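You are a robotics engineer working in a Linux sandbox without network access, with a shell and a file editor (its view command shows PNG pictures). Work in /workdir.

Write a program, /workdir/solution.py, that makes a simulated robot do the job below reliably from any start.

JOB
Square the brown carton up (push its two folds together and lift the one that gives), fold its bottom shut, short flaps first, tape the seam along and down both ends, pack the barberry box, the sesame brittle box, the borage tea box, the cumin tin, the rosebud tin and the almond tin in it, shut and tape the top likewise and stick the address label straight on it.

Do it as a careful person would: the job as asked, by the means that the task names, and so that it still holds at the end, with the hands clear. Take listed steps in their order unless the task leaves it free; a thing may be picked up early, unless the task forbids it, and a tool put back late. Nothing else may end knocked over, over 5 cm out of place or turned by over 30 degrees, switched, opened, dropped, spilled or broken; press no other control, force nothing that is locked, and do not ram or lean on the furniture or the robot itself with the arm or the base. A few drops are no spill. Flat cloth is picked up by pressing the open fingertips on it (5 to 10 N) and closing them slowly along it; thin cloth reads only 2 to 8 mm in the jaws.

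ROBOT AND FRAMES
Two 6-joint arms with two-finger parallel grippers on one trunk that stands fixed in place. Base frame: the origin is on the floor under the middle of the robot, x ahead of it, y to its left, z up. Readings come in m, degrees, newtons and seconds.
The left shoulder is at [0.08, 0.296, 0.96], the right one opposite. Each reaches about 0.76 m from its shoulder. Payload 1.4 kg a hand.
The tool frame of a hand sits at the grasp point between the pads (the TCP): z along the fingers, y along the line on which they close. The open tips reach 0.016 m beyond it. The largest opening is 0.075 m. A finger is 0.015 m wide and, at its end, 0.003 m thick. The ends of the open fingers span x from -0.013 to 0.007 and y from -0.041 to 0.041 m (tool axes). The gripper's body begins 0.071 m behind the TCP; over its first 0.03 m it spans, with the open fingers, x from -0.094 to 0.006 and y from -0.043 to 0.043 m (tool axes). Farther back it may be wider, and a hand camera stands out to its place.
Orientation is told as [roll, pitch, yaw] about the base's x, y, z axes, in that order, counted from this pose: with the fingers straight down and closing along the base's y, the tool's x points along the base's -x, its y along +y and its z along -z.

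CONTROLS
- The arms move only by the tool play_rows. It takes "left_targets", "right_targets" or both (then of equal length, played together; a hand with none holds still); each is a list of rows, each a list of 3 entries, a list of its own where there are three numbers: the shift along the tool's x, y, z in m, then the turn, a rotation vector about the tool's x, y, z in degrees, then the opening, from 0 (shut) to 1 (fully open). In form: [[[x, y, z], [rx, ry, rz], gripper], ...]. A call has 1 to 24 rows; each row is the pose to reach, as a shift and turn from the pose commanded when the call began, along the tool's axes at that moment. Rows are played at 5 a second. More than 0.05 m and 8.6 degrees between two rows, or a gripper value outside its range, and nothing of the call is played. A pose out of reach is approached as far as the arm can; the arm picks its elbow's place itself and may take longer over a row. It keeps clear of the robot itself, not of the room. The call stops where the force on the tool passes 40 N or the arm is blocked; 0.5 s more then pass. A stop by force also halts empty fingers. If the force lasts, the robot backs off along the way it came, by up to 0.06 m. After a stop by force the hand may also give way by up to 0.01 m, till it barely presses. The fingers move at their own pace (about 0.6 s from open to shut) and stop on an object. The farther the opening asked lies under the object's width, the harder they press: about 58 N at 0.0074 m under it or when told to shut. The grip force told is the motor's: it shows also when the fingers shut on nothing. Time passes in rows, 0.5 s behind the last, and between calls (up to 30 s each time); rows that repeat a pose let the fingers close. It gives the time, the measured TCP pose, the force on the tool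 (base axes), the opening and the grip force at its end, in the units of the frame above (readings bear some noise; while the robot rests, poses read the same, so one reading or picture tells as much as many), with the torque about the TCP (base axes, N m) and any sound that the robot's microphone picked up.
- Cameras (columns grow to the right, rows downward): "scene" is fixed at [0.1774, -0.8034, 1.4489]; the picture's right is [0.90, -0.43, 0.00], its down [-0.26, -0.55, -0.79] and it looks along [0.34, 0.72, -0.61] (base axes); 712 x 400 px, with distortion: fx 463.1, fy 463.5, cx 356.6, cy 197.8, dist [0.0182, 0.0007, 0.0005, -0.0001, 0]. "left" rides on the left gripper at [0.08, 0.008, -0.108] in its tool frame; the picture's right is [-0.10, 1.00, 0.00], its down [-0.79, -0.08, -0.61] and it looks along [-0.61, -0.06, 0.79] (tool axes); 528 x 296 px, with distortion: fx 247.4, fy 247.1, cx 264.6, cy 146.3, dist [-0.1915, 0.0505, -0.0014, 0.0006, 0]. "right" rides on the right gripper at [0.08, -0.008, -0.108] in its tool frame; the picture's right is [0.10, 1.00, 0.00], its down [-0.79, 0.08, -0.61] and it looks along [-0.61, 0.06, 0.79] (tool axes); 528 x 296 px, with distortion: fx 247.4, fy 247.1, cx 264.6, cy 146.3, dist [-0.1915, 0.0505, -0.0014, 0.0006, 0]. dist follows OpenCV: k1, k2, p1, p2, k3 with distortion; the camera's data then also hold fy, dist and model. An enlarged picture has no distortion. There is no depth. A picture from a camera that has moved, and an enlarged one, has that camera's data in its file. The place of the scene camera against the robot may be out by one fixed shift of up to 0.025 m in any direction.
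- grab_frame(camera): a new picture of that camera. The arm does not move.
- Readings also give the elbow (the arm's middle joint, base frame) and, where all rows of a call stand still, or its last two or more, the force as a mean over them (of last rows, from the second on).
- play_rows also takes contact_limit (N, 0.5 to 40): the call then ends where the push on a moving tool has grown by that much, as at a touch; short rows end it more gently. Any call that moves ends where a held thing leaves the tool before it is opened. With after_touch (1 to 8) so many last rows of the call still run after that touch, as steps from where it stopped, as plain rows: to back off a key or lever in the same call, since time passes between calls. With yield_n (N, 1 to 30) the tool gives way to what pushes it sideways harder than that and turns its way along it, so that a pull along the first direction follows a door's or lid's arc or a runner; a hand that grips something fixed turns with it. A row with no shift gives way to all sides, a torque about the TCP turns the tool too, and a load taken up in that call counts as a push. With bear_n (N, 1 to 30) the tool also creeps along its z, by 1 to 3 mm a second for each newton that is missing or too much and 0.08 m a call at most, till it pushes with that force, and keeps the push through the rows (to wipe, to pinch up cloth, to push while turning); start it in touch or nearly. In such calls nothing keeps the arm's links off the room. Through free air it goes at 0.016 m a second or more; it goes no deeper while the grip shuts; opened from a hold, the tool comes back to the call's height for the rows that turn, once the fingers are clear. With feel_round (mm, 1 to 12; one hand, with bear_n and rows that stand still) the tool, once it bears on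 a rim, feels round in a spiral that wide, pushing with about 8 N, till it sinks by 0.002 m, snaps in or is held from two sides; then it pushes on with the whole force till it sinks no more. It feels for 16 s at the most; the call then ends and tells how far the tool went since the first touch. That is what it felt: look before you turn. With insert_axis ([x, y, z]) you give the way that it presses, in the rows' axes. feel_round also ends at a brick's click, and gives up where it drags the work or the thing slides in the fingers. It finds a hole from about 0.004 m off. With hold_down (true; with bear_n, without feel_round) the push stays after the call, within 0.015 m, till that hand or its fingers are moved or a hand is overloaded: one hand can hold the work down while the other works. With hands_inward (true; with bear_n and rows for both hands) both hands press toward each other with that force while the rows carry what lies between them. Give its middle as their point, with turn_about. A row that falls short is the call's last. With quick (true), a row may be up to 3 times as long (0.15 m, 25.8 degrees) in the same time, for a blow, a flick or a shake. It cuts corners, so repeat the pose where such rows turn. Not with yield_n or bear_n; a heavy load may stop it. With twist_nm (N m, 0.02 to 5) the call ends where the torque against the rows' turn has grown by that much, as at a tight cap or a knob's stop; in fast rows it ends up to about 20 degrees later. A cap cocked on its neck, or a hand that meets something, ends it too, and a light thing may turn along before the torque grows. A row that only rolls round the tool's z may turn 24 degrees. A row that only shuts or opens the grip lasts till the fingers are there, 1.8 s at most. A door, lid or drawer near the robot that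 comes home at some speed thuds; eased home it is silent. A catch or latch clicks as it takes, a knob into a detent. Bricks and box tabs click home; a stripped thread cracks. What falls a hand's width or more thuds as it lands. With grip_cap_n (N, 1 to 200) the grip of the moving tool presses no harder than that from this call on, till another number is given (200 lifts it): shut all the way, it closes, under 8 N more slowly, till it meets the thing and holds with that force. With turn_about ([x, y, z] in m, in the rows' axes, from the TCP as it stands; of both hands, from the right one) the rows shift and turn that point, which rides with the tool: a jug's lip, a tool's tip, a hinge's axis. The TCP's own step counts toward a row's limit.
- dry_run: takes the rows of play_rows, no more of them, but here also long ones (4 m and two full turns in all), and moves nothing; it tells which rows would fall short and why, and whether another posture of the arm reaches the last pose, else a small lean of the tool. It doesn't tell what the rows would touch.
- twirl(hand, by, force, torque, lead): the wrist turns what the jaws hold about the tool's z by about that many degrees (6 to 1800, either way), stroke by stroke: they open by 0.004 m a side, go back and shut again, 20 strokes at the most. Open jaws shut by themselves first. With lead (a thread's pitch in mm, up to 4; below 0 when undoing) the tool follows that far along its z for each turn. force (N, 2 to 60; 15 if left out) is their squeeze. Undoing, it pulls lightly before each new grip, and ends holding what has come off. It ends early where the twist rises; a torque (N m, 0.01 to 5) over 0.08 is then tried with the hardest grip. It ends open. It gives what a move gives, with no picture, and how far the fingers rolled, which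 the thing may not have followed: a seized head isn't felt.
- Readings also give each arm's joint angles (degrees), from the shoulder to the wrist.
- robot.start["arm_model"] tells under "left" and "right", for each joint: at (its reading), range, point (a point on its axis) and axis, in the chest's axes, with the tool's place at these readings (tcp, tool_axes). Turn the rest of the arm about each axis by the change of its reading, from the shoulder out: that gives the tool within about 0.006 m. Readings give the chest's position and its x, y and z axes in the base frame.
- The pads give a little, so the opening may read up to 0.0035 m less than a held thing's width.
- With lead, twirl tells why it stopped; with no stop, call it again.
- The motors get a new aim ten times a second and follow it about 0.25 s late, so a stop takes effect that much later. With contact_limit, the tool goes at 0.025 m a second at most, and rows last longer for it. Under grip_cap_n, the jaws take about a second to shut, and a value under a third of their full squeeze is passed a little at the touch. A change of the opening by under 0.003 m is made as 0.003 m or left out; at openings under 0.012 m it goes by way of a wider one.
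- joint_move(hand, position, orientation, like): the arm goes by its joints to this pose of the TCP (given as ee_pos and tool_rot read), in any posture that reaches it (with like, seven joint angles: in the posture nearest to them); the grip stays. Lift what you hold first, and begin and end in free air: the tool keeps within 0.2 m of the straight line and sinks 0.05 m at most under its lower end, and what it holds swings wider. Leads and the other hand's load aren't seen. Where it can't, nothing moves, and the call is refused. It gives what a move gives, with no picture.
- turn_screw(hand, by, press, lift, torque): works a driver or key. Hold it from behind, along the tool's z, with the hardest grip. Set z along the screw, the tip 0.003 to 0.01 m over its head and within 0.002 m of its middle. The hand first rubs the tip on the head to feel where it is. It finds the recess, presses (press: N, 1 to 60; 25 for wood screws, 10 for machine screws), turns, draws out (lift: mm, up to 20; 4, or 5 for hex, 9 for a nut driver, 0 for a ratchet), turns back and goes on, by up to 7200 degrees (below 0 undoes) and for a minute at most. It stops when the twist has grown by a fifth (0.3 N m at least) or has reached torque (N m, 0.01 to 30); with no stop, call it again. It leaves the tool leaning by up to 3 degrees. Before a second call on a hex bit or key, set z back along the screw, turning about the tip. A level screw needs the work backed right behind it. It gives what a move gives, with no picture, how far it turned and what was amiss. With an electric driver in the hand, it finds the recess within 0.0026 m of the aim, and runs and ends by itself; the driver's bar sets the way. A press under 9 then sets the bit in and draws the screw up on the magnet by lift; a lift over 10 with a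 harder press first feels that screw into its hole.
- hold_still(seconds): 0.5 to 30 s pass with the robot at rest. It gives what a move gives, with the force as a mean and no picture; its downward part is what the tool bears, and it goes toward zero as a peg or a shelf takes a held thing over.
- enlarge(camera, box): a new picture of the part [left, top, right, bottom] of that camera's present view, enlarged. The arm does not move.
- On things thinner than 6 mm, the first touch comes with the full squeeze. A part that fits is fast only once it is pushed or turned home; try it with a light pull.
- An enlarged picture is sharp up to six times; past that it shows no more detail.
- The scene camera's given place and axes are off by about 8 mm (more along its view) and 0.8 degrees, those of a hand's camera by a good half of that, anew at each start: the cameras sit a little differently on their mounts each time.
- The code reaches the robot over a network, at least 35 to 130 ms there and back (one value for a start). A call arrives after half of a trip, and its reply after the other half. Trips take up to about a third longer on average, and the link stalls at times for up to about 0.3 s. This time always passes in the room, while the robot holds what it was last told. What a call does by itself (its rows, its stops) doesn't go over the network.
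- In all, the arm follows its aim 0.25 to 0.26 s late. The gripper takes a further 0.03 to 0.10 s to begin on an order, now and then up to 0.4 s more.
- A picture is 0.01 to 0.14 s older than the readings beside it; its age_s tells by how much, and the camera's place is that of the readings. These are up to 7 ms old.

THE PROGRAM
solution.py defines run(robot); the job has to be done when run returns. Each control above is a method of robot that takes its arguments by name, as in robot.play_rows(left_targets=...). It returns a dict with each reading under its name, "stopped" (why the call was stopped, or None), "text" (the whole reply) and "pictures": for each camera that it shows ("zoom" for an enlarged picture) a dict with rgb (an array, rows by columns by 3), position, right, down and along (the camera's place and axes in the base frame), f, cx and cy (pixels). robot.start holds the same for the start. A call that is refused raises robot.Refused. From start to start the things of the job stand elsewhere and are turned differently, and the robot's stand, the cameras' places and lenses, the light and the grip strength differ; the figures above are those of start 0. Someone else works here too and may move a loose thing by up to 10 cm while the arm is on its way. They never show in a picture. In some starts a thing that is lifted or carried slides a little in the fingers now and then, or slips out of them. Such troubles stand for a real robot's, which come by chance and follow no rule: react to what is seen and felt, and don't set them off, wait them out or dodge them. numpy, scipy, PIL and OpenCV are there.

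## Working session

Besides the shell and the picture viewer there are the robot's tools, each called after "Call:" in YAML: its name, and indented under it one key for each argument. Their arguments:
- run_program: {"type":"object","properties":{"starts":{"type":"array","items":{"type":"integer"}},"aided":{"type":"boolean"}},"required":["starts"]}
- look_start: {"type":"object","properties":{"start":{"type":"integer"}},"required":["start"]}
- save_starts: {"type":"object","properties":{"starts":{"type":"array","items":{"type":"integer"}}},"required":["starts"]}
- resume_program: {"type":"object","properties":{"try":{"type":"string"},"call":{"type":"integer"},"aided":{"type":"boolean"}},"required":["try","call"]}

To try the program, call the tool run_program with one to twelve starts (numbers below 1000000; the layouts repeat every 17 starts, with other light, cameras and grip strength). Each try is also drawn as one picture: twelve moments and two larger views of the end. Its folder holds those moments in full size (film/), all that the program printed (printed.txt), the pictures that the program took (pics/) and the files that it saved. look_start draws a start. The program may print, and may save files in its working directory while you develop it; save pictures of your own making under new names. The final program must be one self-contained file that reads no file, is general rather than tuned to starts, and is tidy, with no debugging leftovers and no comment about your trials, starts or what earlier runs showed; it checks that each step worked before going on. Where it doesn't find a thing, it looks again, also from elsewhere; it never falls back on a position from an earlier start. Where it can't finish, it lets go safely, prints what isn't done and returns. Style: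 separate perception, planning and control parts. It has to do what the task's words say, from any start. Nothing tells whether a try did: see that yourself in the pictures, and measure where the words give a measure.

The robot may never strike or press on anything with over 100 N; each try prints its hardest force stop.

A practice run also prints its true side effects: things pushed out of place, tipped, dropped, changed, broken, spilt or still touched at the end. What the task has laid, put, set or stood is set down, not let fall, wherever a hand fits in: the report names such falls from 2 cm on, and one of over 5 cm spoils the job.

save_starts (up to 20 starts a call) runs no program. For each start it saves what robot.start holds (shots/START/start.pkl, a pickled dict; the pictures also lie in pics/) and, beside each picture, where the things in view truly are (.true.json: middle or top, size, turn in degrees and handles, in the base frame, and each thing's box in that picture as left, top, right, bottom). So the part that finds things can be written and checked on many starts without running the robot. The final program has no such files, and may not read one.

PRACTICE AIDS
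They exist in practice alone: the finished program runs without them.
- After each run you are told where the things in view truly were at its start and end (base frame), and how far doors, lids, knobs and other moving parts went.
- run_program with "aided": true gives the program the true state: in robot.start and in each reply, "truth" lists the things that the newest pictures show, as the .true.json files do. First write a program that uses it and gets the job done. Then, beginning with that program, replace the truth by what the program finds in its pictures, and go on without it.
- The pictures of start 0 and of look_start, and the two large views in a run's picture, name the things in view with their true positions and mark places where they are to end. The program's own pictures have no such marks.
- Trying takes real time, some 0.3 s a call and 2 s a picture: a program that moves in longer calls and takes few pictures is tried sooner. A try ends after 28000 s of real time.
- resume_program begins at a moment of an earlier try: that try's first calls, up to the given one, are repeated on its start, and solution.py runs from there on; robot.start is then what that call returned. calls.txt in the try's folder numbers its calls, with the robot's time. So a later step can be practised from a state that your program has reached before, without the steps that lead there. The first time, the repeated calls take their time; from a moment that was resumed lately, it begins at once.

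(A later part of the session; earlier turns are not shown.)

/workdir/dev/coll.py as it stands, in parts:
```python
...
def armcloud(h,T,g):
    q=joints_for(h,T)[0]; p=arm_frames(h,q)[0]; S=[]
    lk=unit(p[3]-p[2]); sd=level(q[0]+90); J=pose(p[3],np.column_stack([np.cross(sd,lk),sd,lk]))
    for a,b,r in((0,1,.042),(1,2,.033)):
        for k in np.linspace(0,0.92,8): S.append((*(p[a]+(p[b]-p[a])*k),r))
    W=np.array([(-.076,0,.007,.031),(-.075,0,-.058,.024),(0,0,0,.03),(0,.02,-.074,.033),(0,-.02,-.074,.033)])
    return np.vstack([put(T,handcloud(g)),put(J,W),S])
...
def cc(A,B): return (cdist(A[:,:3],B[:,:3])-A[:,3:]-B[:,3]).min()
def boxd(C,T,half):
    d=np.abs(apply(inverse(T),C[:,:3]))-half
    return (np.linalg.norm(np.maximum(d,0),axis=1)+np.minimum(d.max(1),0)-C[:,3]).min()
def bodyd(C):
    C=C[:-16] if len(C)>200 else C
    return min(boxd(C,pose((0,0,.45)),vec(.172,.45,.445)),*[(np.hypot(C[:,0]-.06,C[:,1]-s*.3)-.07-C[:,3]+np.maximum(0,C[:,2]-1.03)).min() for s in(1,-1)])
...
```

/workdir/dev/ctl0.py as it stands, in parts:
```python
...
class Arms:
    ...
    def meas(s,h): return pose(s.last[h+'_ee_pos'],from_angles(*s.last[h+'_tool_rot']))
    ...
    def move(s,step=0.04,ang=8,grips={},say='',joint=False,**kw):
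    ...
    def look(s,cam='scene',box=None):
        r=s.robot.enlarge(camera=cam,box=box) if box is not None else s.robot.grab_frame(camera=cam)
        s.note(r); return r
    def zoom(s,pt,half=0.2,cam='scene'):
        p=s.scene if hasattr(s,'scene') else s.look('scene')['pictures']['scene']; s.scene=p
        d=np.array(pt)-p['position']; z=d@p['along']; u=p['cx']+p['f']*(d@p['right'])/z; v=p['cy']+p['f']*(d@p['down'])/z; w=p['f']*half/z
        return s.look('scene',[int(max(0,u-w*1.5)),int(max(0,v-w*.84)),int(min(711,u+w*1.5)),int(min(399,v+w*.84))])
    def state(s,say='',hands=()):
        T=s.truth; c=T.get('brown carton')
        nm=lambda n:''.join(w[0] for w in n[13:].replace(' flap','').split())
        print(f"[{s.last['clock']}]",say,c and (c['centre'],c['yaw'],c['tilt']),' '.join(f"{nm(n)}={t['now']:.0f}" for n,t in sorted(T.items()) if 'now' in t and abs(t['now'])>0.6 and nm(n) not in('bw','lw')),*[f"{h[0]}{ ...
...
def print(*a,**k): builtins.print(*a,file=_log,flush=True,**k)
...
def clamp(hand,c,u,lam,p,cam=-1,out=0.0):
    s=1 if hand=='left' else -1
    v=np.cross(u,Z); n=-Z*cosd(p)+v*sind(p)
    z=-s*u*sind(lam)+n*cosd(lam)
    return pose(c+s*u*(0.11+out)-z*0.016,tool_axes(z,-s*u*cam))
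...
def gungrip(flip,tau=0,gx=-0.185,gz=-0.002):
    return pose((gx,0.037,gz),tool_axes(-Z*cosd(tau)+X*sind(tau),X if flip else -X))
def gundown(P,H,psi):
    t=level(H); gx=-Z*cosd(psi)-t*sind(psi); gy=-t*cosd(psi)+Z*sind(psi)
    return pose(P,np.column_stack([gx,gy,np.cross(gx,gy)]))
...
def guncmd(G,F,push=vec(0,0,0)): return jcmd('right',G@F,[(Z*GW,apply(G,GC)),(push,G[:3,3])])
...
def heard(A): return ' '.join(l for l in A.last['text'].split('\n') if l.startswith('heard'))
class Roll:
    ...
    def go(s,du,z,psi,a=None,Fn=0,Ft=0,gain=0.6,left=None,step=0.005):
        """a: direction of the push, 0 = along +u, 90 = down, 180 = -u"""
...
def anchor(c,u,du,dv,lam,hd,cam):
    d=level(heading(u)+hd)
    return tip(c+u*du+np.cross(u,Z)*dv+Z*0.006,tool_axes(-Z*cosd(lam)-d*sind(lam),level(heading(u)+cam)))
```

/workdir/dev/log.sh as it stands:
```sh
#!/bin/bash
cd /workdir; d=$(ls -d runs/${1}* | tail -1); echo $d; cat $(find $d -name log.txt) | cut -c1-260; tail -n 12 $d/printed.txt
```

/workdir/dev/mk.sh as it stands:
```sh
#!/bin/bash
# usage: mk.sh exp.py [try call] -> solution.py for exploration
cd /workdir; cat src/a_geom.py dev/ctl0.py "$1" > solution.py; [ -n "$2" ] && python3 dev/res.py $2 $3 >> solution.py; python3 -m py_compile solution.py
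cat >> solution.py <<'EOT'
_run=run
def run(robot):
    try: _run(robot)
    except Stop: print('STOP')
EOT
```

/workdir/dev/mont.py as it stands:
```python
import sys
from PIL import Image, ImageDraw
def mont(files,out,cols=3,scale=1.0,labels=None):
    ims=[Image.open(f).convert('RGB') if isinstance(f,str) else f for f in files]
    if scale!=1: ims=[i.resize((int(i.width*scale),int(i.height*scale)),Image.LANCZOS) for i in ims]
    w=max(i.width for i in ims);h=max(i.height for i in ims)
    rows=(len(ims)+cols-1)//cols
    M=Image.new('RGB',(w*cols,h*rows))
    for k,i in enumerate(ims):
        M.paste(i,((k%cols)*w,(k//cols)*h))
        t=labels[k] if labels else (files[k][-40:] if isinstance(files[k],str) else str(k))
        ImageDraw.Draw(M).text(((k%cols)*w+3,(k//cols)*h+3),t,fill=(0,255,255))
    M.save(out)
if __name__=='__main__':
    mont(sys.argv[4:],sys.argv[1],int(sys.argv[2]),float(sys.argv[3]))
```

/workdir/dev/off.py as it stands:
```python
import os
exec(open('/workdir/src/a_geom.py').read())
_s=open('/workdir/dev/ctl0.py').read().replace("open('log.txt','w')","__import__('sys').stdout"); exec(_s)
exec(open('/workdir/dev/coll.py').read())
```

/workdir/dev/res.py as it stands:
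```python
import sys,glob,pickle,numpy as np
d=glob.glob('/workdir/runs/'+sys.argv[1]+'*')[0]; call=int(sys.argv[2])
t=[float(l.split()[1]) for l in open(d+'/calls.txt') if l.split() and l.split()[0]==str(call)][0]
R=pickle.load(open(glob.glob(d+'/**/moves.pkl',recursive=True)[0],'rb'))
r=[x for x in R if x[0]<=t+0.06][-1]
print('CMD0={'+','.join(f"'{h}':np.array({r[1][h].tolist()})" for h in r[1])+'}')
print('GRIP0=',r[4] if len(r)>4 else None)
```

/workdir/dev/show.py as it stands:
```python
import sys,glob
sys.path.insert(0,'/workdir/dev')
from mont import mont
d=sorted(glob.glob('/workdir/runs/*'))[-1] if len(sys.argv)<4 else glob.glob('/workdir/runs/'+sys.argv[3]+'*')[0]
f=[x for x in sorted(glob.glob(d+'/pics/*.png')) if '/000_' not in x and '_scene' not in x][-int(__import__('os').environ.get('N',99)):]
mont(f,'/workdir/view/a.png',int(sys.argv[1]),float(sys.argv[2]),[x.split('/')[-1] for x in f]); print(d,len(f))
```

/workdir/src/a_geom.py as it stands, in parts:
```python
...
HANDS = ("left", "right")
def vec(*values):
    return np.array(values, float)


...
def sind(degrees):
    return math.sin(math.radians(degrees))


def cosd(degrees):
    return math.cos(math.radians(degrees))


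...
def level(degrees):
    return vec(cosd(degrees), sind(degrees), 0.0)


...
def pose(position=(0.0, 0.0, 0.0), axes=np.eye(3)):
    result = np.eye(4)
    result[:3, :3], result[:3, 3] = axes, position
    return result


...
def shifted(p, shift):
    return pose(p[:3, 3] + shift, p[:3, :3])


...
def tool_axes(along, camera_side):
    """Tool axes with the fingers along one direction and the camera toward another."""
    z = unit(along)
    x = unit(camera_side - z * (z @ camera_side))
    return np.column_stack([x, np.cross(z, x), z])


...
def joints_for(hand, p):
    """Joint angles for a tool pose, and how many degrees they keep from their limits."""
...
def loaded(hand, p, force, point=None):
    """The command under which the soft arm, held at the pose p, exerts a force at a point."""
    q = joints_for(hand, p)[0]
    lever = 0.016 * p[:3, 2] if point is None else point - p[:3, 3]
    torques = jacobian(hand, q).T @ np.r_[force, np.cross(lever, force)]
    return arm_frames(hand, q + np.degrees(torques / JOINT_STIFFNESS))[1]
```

View /workdir/view/a.png

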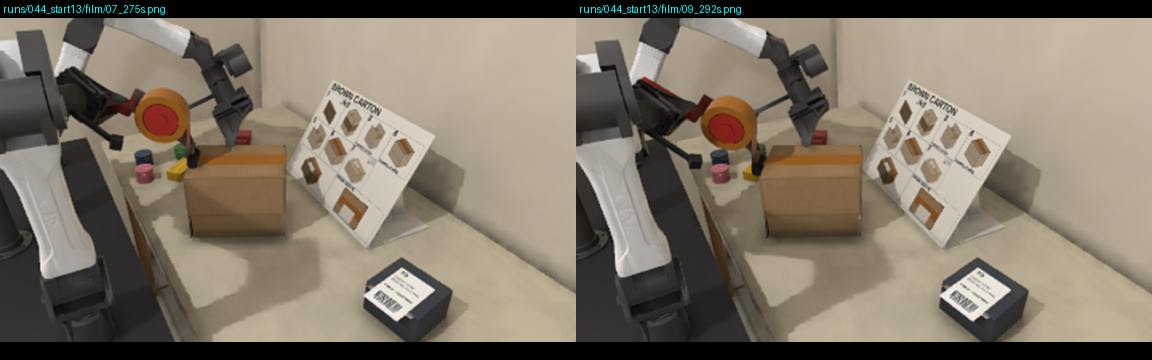

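```bash
cd /workdir; n=$(grep " 276\.[67] " runs/044_start13/calls.txt | tail -1 | cut -d' ' -f1); echo $n; cat > dev/g5.py <<'EOT'
def run(robot):
    A=Arms(robot); h='right'; F=gungrip(True,20)
    c=vec(0.440,-0.012,0.915); u=level(151); v=np.cross(u,Z); R=Roll(A,c-u*0.006-v*0.005-Z*0.0065,u,F); T=anchor(c,u,0,0.055,45,-50,0)
    R.go(0.108,0.018,56,90,1,0)
    R.go(0.12,0.016,56); R.go(0.126,0.0,56); R.go(0.126,-0.012,56); A.zoom(c+u*0.11,0.06)
    R.go(0.12,-0.014,56); R.go(0.12,-0.014,56,180,2); R.go(0.12,-0.016,56,180,5,left=loaded('left',T,-Z*14+u*3)); A.zoom(c+u*0.11,0.06)
    for z in(-0.028,-0.04,-0.05): R.go(0.12,z,56,180,5,gain=0.4)
    A.zoom(c+u*0.11,0.06); A.state()
EOT
dev/mk.sh dev/g5.py 044 $n
```

```text
230
```

Call:
resume_program:
  try: "044_start13"
  call: 230
  aided: true

```text
start 13: the program ran to its end; ended at 291 s after 14 calls; force stops 0; side effects: pc carton back bottom is still touched; pc gun is still touched; picture: runs/045_start13/film.png
truly, at the start (base frame, m): brown carton middle [0.398, 0.084, 0.742], turned -90.0 degrees; barberry box middle [0.627, 0.404, 0.758], turned -34.0 degrees; brown carton inside top [0.353, 0.084, 0.818], turned -90.0 degrees; sesame brittle box middle [0.387, 0.292, 0.755], turned 38.0 degrees; borage tea box middle [0.587, 0.266, 0.76], turned -62.0 degrees; cumin tin middle [0.424, 0.397, 0.759], turned -56.0 degrees; rosebud tin middle [0.282, 0.316, 0.76], turned 137.0 degrees; almond tin middle [0.305, 0.409, 0.76], turned -60.0 degrees; address label middle [0.558, -0.449, 0.815], turned -81.0 degrees; brown carton back bottom flap middle [0.308, -0.065, 0.751], turned to 0.0 degrees (shut 90.0, open 0.0); brown carton right bottom flap middle [0.311, -0.1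, 0.744], turned to -0.0 degrees (shut 90.0, open 0.0); brown carton front bottom flap middle [0.309, 0.085, 0.742], turned to 0.0 degrees (shut 90.0, open 0.0); brown carton left bottom flap middle [0.313, 0.12, 0.748], turned to 0.0 degrees (shut 90.0, open 0.0); brown carton back wall middle [0.397, -0.066, 0.751], turned to 178.0 degrees (shut 90.0, open 0.0); brown carton right wall middle [0.396, -0.101, 0.744], turned to 2.0 degrees (shut 90.0, open 0.0); brown carton left wall middle [0.398, 0.119, 0.748], turned to 2.0 degrees (shut 90.0, open 0.0)
truly, at the end (base frame, m): brown carton middle [0.401, -0.076, 0.866], turned -29.0 degrees; barberry box middle [0.627, 0.404, 0.758], turned -34.0 degrees; brown carton inside top [0.438, -0.009, 0.91], turned -29.0 degrees; sesame brittle box middle [0.387, 0.292, 0.755], turned 38.0 degrees; borage tea box middle [0.587, 0.266, 0.76], turned -62.0 degrees; cumin tin middle [0.424, 0.397, 0.759], turned -56.0 degrees; rosebud tin middle [0.282, 0.316, 0.76], turned 137.0 degrees; almond tin middle [0.305, 0.409, 0.76], turned -60.0 degrees; address label middle [0.558, -0.449, 0.815], turned -81.0 degrees; brown carton back bottom flap middle [0.462, 0.021, 0.916], turned to 90.3 degrees (shut 90.0, open 0.0); brown carton back wall middle [0.48, 0.055, 0.866], turned to 92.6 degrees (shut 90.0, open 0.0); red tape gun middle [0.25, 0.087, 0.988], turned -23.0 degrees; brown carton left bottom flap middle [0.375, 0.023, 0.913], turned to 90.0 degrees (shut 90.0, open 0.0); brown carton front bottom flap middle [0.419, -0.043, 0.916], turned to 90.3 degrees (shut 90.0, open 0.0); brown carton right bottom flap middle [0.506, -0.045, 0.913], turned to 90.0 degrees (shut 90.0, open 0.0); brown carton left wall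 middle [0.343, 0.043, 0.866], turned to 87.4 degrees (shut 90.0, open 0.0)
truly, parts that move: brown carton back bottom flap turns from 90 (shut) to 0 (open) degrees: 0 at the start, 0 to 90.3 on the way, 90.3 at the end; brown carton right bottom flap turns from 90 (shut) to 0 (open) degrees: -0 at the start, -0 to 90 on the way, 90 at the end; brown carton front bottom flap turns from 90 (shut) to 0 (open) degrees: 0 at the start, 0 to 90.4 on the way, 90.3 at the end; brown carton left bottom flap turns from 90 (shut) to 0 (open) degrees: 0 at the start, 0 to 90.1 on the way, 90 at the end; brown carton back wall turns from 90 (shut) to 0 (open) degrees: 178 at the start, 92.6 to 178 on the way, 92.6 at the end; brown carton right wall turns from 90 (shut) to 0 (open) degrees: 2 at the start, 2 to 2 on the way, 2 at the end; brown carton left wall turns from 90 (shut) to 0 (open) degrees: 2 at the start, 2 to 87.4 on the way, 87.4 at the end; brown carton left top flap turns from 90 (shut) to 0 (open) degrees: -1.3 at the start, -1.3 to -1.3 on the way, -1.3 at the end
```

```bash
cd /workdir; dev/log.sh | sed 's/stops so far.*//'; tail -1 $(ls -d runs/*|tail -1)/calls.txt; N=3 python3 dev/show.py 3 0.7
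```

```text
runs/045_start13
[279.4] 108,18 a90 -> [105.3  -4.8  16.5] psi57 F0.4,-1.6,-1.6 d2,0 
[280.6] 120,16 aNone -> [120.7   2.7  13.5] psi56 F-3.9,-5.8,-5.3 d1,2 
[282.0] 126,0 aNone -> [127.6   2.1   2.2] psi56 F-0.2,-0.5,-3.2 d0,0 
[283.2] 126,-12 aNone -> [126.5   1.2 -11.8] psi56 F-0.9,-0.1,-2.8 d-0,0 
[284.5] 120,-14 aNone -> [123.8   1.7 -16.8] psi56 F2.4,2.1,-3.5 d-2,2 
[285.7] 120,-14 a180 -> [122.6   0.9 -15.8] psi56 F2.1,2.0,-4.0 d0,3 
[287.1] 120,-16 a180 -> [120.9   0.  -15. ] psi56 F6.7,2.4,-3.7 d-0,2 heard: rip
[288.4] 120,-28 a180 -> [120.9   1.6 -19.2] psi56 F5.2,-0.3,-1.5 d0,-1 
[289.8] 120,-40 a180 -> [121.4   2.3 -34.3] psi56 F5.8,0.3,-2.2 d0,-4 heard: rip
[291.0] 120,-50 a180 -> [121.6   2.5 -46.2] psi56 F5.8,0.9,-1.2 d0,-5 
[291.0]  ([0.401, -0.076, 0.866], -29.0, 90) bb=90 fb=90 lb=90 rb=90
244 291.1 s enlarge
/workdir/runs/045_start13 3
```

View /workdir/view/a.png

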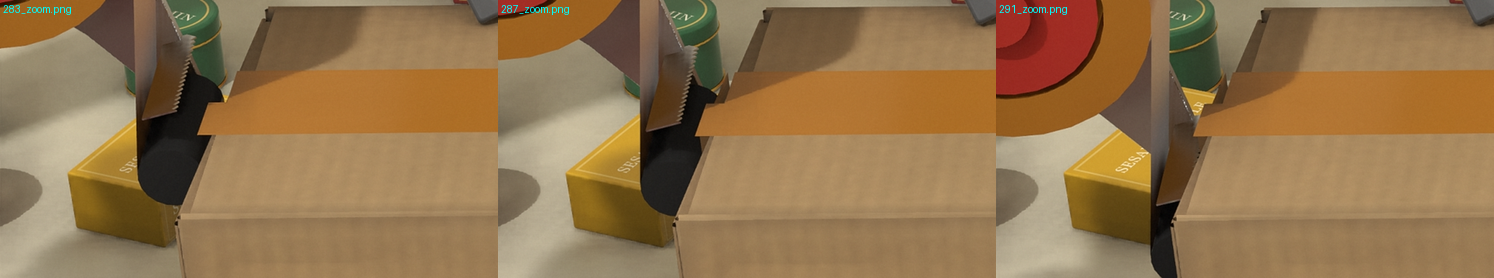

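```bash
cd /workdir
cat > dev/g5.py <<'EOT'
def run(robot):
    A=Arms(robot); h='right'; F=gungrip(True,20)
    c=vec(0.440,-0.012,0.915); u=level(151); v=np.cross(u,Z); R=Roll(A,c-u*0.006-v*0.005-Z*0.0065,u,F); R.d=-Z*0.005
    R.go(0.12,-0.058,56,180,5,gain=0.3)
    for psi in(48,42,36,30,24,18):
        b=0.0256*cosd(psi)-0.012*sind(psi)
        R.go(0.108+max(0.012,b),-0.058,psi,180,5,gain=0.3)
        if 'snap' in heard(A): break
    A.zoom(c+u*0.11,0.08)
    R.go(0.15,-0.058,psi); R.go(0.17,-0.03,psi); A.zoom(c+u*0.11,0.1)
    LM=A.meas('left'); A.move(left=shifted(LM,Z*0.05))
    A.move(right=guncmd(gundown(c+u*0.1-v*0.16+Z*0.06,151,10),F))
    A.move(left=pose((0.25,0.18,0.93),tool_axes(-u*0.5-Z,u)),joint=True); A.look('left')
EOT
dev/mk.sh dev/g5.py 045 244
```

```text
(no output)
```

Call:
resume_program:
  try: "045_start13"
  call: 244
  aided: true

```text
start 13: the program ran to its end; ended at 308 s after 13 calls; force stops 0; side effects: pc gun is still touched; picture: runs/046_start13/film.png
truly, at the start (base frame, m): brown carton middle [0.398, 0.084, 0.742], turned -90.0 degrees; barberry box middle [0.627, 0.404, 0.758], turned -34.0 degrees; brown carton inside top [0.353, 0.084, 0.818], turned -90.0 degrees; sesame brittle box middle [0.387, 0.292, 0.755], turned 38.0 degrees; borage tea box middle [0.587, 0.266, 0.76], turned -62.0 degrees; cumin tin middle [0.424, 0.397, 0.759], turned -56.0 degrees; rosebud tin middle [0.282, 0.316, 0.76], turned 137.0 degrees; almond tin middle [0.305, 0.409, 0.76], turned -60.0 degrees; address label middle [0.558, -0.449, 0.815], turned -81.0 degrees; brown carton back bottom flap middle [0.308, -0.065, 0.751], turned to 0.0 degrees (shut 90.0, open 0.0); brown carton right bottom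 flap middle [0.311, -0.1, 0.744], turned to -0.0 degrees (shut 90.0, open 0.0); brown carton front bottom flap middle [0.309, 0.085, 0.742], turned to 0.0 degrees (shut 90.0, open 0.0); brown carton left bottom flap middle [0.313, 0.12, 0.748], turned to 0.0 degrees (shut 90.0, open 0.0); brown carton back wall middle [0.397, -0.066, 0.751], turned to 178.0 degrees (shut 90.0, open 0.0); brown carton right wall middle [0.396, -0.101, 0.744], turned to 2.0 degrees (shut 90.0, open 0.0); brown carton left wall middle [0.398, 0.119, 0.748], turned to 2.0 degrees (shut 90.0, open 0.0)
truly, at the end (base frame, m): brown carton middle [0.391, -0.075, 0.866], turned -26.0 degrees; barberry box middle [0.627, 0.404, 0.758], turned -34.0 degrees; brown carton inside top [0.425, -0.006, 0.911], turned -26.0 degrees; sesame brittle box middle [0.387, 0.292, 0.755], turned 38.0 degrees; borage tea box middle [0.587, 0.266, 0.76], turned -62.0 degrees; cumin tin middle [0.424, 0.397, 0.759], turned -56.0 degrees; rosebud tin middle [0.282, 0.316, 0.76], turned 137.0 degrees; almond tin middle [0.305, 0.409, 0.76], turned -60.0 degrees; address label middle [0.558, -0.449, 0.815], turned -81.0 degrees; red tape gun middle [0.295, -0.109, 1.122], turned -16.0 degrees; brown carton left wall middle [0.327, 0.042, 0.866], turned to 87.4 degrees (shut 90.0, open 0.0); brown carton left bottom flap middle [0.361, 0.024, 0.913], turned to 90.0 degrees (shut 90.0, open 0.0); brown carton left top flap middle [0.326, 0.042, 0.782], turned to -1.3 degrees (shut 90.0, open 0.0); brown carton back bottom flap middle [0.447, 0.026, 0.917], turned to 90.3 degrees (shut 90.0, open 0.0); brown carton back wall middle [0.464, 0.061, 0.866], turned to 92.6 degrees (shut 90.0, open 0.0); brown carton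 front bottom flap middle [0.408, -0.04, 0.917], turned to 90.3 degrees (shut 90.0, open 0.0)
truly, parts that move: brown carton back bottom flap turns from 90 (shut) to 0 (open) degrees: 0 at the start, 0 to 90.3 on the way, 90.3 at the end; brown carton right bottom flap turns from 90 (shut) to 0 (open) degrees: -0 at the start, -0 to 90 on the way, 90 at the end; brown carton front bottom flap turns from 90 (shut) to 0 (open) degrees: 0 at the start, 0 to 90.3 on the way, 90.3 at the end; brown carton left bottom flap turns from 90 (shut) to 0 (open) degrees: 0 at the start, 0 to 90 on the way, 90 at the end; brown carton back wall turns from 90 (shut) to 0 (open) degrees: 178 at the start, 92.6 to 178 on the way, 92.6 at the end; brown carton right wall turns from 90 (shut) to 0 (open) degrees: 2 at the start, 2 to 2 on the way, 2 at the end; brown carton left wall turns from 90 (shut) to 0 (open) degrees: 2 at the start, 2 to 87.4 on the way, 87.4 at the end; brown carton back top flap turns from 90 (shut) to 0 (open) degrees: -6.1 at the start, -7 to -1.3 on the way, -1.3 at the end
```

```bash
cd /workdir; dev/log.sh | sed 's/stops so far.*//'; tail -1 $(ls -d runs/*|tail -1)/calls.txt; N=3 python3 dev/show.py 3 0.7
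```

```text
runs/046_start13
[292.4] 120,-58 a180 -> [121.6   4.3 -55.9] psi56 F6.1,0.5,-1.7 d0,-6 
[294.2] 120,-58 a180 -> [121.1   4.  -58.1] psi48 F6.2,-1.7,-4.6 d0,-6 
[295.8] 120,-58 a180 -> [120.8   3.9 -58.4] psi42 F6.5,0.4,-3.6 d0,-5 
[297.4] 122,-58 a180 -> [122.6   7.7 -53.8] psi37 F5.4,-0.2,-3.9 d0,-7 heard: snap
[300.6] 150,-58 aNone -> [150.3  -8.7 -68.5] psi36 F-0.7,-1.1,-3.6 d-0,-0 
[302.8] 170,-30 aNone -> [170.3  -0.1 -34. ] psi36 F-1.6,-0.0,-4.7 d-0,2 
257 308.3 s grab_frame
/workdir/runs/046_start13 3
```

View /workdir/view/a.png

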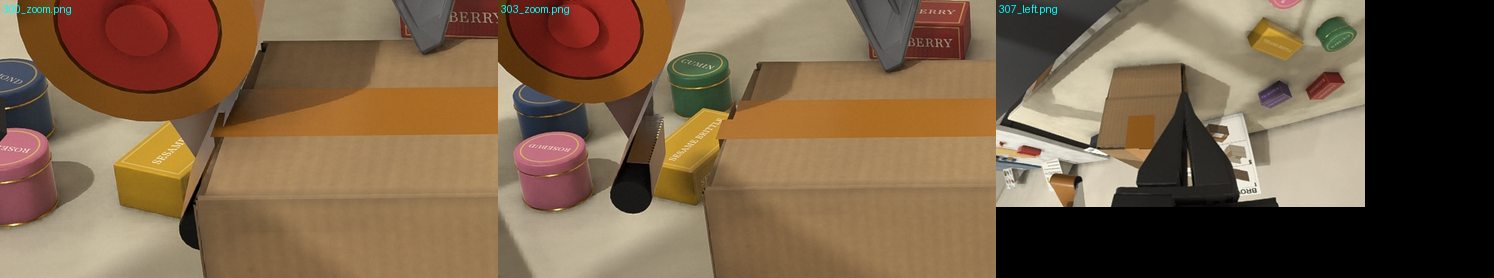

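```bash
cd /workdir
cat > /tmp/s.py <<'EOT'
exec(open('/workdir/dev/off.py').read())
def rng(c,H,lam):
    u=level(H); ok=[p for p in range(-80,100,5) if all(joints_for(h,clamp(h,c,u,lam,p))[1]>4 and bodyd(armcloud(h,clamp(h,c,u,lam,p),0.6))>0 for h in HANDS)]
    return (ok[0],ok[-1]) if ok else None
for lam in(25,35,45):
  for x in(0.36,0.42,0.48):
    print(lam,x,[ (z,rng(vec(x,0,z),90,lam)) for z in(0.80,0.83,0.87,0.92)],[(H,rng(vec(x,0,0.87),H,lam)) for H in(105,120,135,154)])
EOT
python3 /tmp/s.py
```

```text
25 0.36 [(0.8, (-35, 55)), (0.83, (-35, 60)), (0.87, (-30, 70)), (0.92, (-20, 75))] [(105, (-15, 70)), (120, (-10, 55)), (135, (0, 55)), (154, None)]
25 0.42 [(0.8, (-25, 60)), (0.83, (-25, 65)), (0.87, (-20, 70)), (0.92, (-15, 80))] [(105, (-10, 70)), (120, (0, 75)), (135, (65, 70)), (154, None)]
25 0.48 [(0.8, (-15, 65)), (0.83, (-15, 70)), (0.87, (-10, 75)), (0.92, (-5, 80))] [(105, (0, 75)), (120, (10, 80)), (135, (65, 80)), (154, None)]
35 0.36 [(0.8, (-40, 55)), (0.83, (-40, 60)), (0.87, (-35, 60)), (0.92, (-25, 65))] [(105, (-20, 70)), (120, (-5, 60)), (135, None), (154, None)]
35 0.42 [(0.8, (-30, 60)), (0.83, (-30, 65)), (0.87, (-25, 70)), (0.92, (-15, 75))] [(105, (-10, 70)), (120, (5, 70)), (135, None), (154, None)]
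35 0.48 [(0.8, (-20, 65)), (0.83, (-20, 70)), (0.87, (-15, 75)), (0.92, (-10, 80))] [(105, (0, 75)), (120, (10, 75)), (135, (80, 80)), (154, None)]
45 0.36 [(0.8, (-45, 50)), (0.83, (-40, 55)), (0.87, (-35, 55)), (0.92, (-30, 65))] [(105, (-20, 50)), (120, (-5, 65)), (135, None), (154, None)]
45 0.42 [(0.8, (-35, 55)), (0.83, (-30, 60)), (0.87, (-30, 65)), (0.92, (-20, 75))] [(105, (-10, 65)), (120, (5, 70)), (135, None), (154, None)]
45 0.48 [(0.8, (-25, 65)), (0.83, (-20, 65)), (0.87, (-20, 75)), (0.92, (-10, 80))] [(105, (0, 70)), (120, (65, 70)), (135, None), (154, None)]
```

```bash
cd /workdir; cat >> dev/ctl0.py <<'EOT'
def sideclamp(h,c,H,p,lam=35,out=0.0): return clamp(h,c,level(H),lam,p,-1,out-0.033)
EOT
cat > /tmp/s.py <<'EOT'
exec(open('/workdir/dev/off.py').read())
def rng(c,H,lam):
    ok=[p for p in range(-80,100,5) if all(joints_for(h,sideclamp(h,c,H,p,lam))[1]>4 and bodyd(armcloud(h,sideclamp(h,c,H,p,lam),0.4))>0 for h in HANDS)]
    return (ok[0],ok[-1]) if ok else None
for lam in(35,45,55):
  for x in(0.38,0.44):
    print(lam,x,[ (z,rng(vec(x,0,z),90,lam)) for z in(0.80,0.85,0.90)],[(H,rng(vec(x,0,0.86),H,lam)) for H in(75,64,55)])
  c=vec(0.42,0,0.86); print(' arms',round(1000*cc(*[armcloud(h,sideclamp(h,c,90,30,lam),0.4) for h in HANDS])),'carton',[round(1000*boxd((lambda C:C[cdist(C[:,:3],[c+Y*0.075])[:,0]>0.05])(armcloud('left',sideclamp('left',c,90,p,lam),0.4)),pose(c+Z*dz,np.eye(3)),vec(*hf))) for p,dz,hf in((60,-0.03,(.11,.075,.09)),(-30,0.03,(.11,.075,.09)))])
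EOT
python3 /tmp/s.py
```

```text
35 0.38 [(0.8, (-40, 55)), (0.85, (-35, 65)), (0.9, (-25, 75))] [(75, (-20, 65)), (64, (-10, 65)), (55, (-5, 65))]
35 0.44 [(0.8, (-30, 65)), (0.85, (-25, 70)), (0.9, (-20, 75))] [(75, (-10, 70)), (64, (0, 70)), (55, (5, 75))]
 arms 77 carton [-20, -32]
45 0.38 [(0.8, (-45, 50)), (0.85, (-40, 60)), (0.9, (-35, 70))] [(75, (-20, 65)), (64, (-10, 65)), (55, (0, 65))]
45 0.44 [(0.8, (-30, 60)), (0.85, (-30, 65)), (0.9, (-25, 75))] [(75, (-10, 65)), (64, (0, 70)), (55, (65, 70))]
 arms 116 carton [-11, -17]
55 0.38 [(0.8, (-50, 50)), (0.85, (-45, 60)), (0.9, (-40, 70))] [(75, (-20, 55)), (64, (-5, 60)), (55, None)]
55 0.44 [(0.8, (-40, 60)), (0.85, (-35, 65)), (0.9, (-30, 75))] [(75, (-10, 60)), (64, (5, 65)), (55, None)]
 arms 145 carton [4, 4]
```

```bash
cd /workdir; ls; ls dev src runs | head -120
```

```text
__pycache__
dev
pics
runs
shots
solution.py
src
start0
view
dev:
base0.py
bp.py
c1.py
c2.py
c3.py
coll.py
ctl0.py
d1.py
e1.py
e2.py
e3.py
e4.py
fitb.py
fitb2.py
fitk.py
g1.py
g2.py
g3.py
g4.py
g5.py
log.sh
mk.sh
mont.py
off.py
res.py
s1.py
s2.py
show.py
top.py

runs:
002_start13
003_start12
004_start13
005_start13
006_start13
007_start13
008_start13
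009_start13
010_start13
011_start13
012_start13
013_start13
014_start13
015_start13
016_start13
017_start13
018_start13
019_start13
020_start13
021_start13
022_start13
023_start13
024_start13
025_start13
026_start13
027_start13
028_start13
029_start13
030_start13
031_start13
032_start13
033_start13
034_start13
035_start13
036_start13
037_start13
038_start13
039_start13
040_start13
041_start13
042_start13
043_start13
044_start13
045_start13
046_start13

src:
a_geom.py
```

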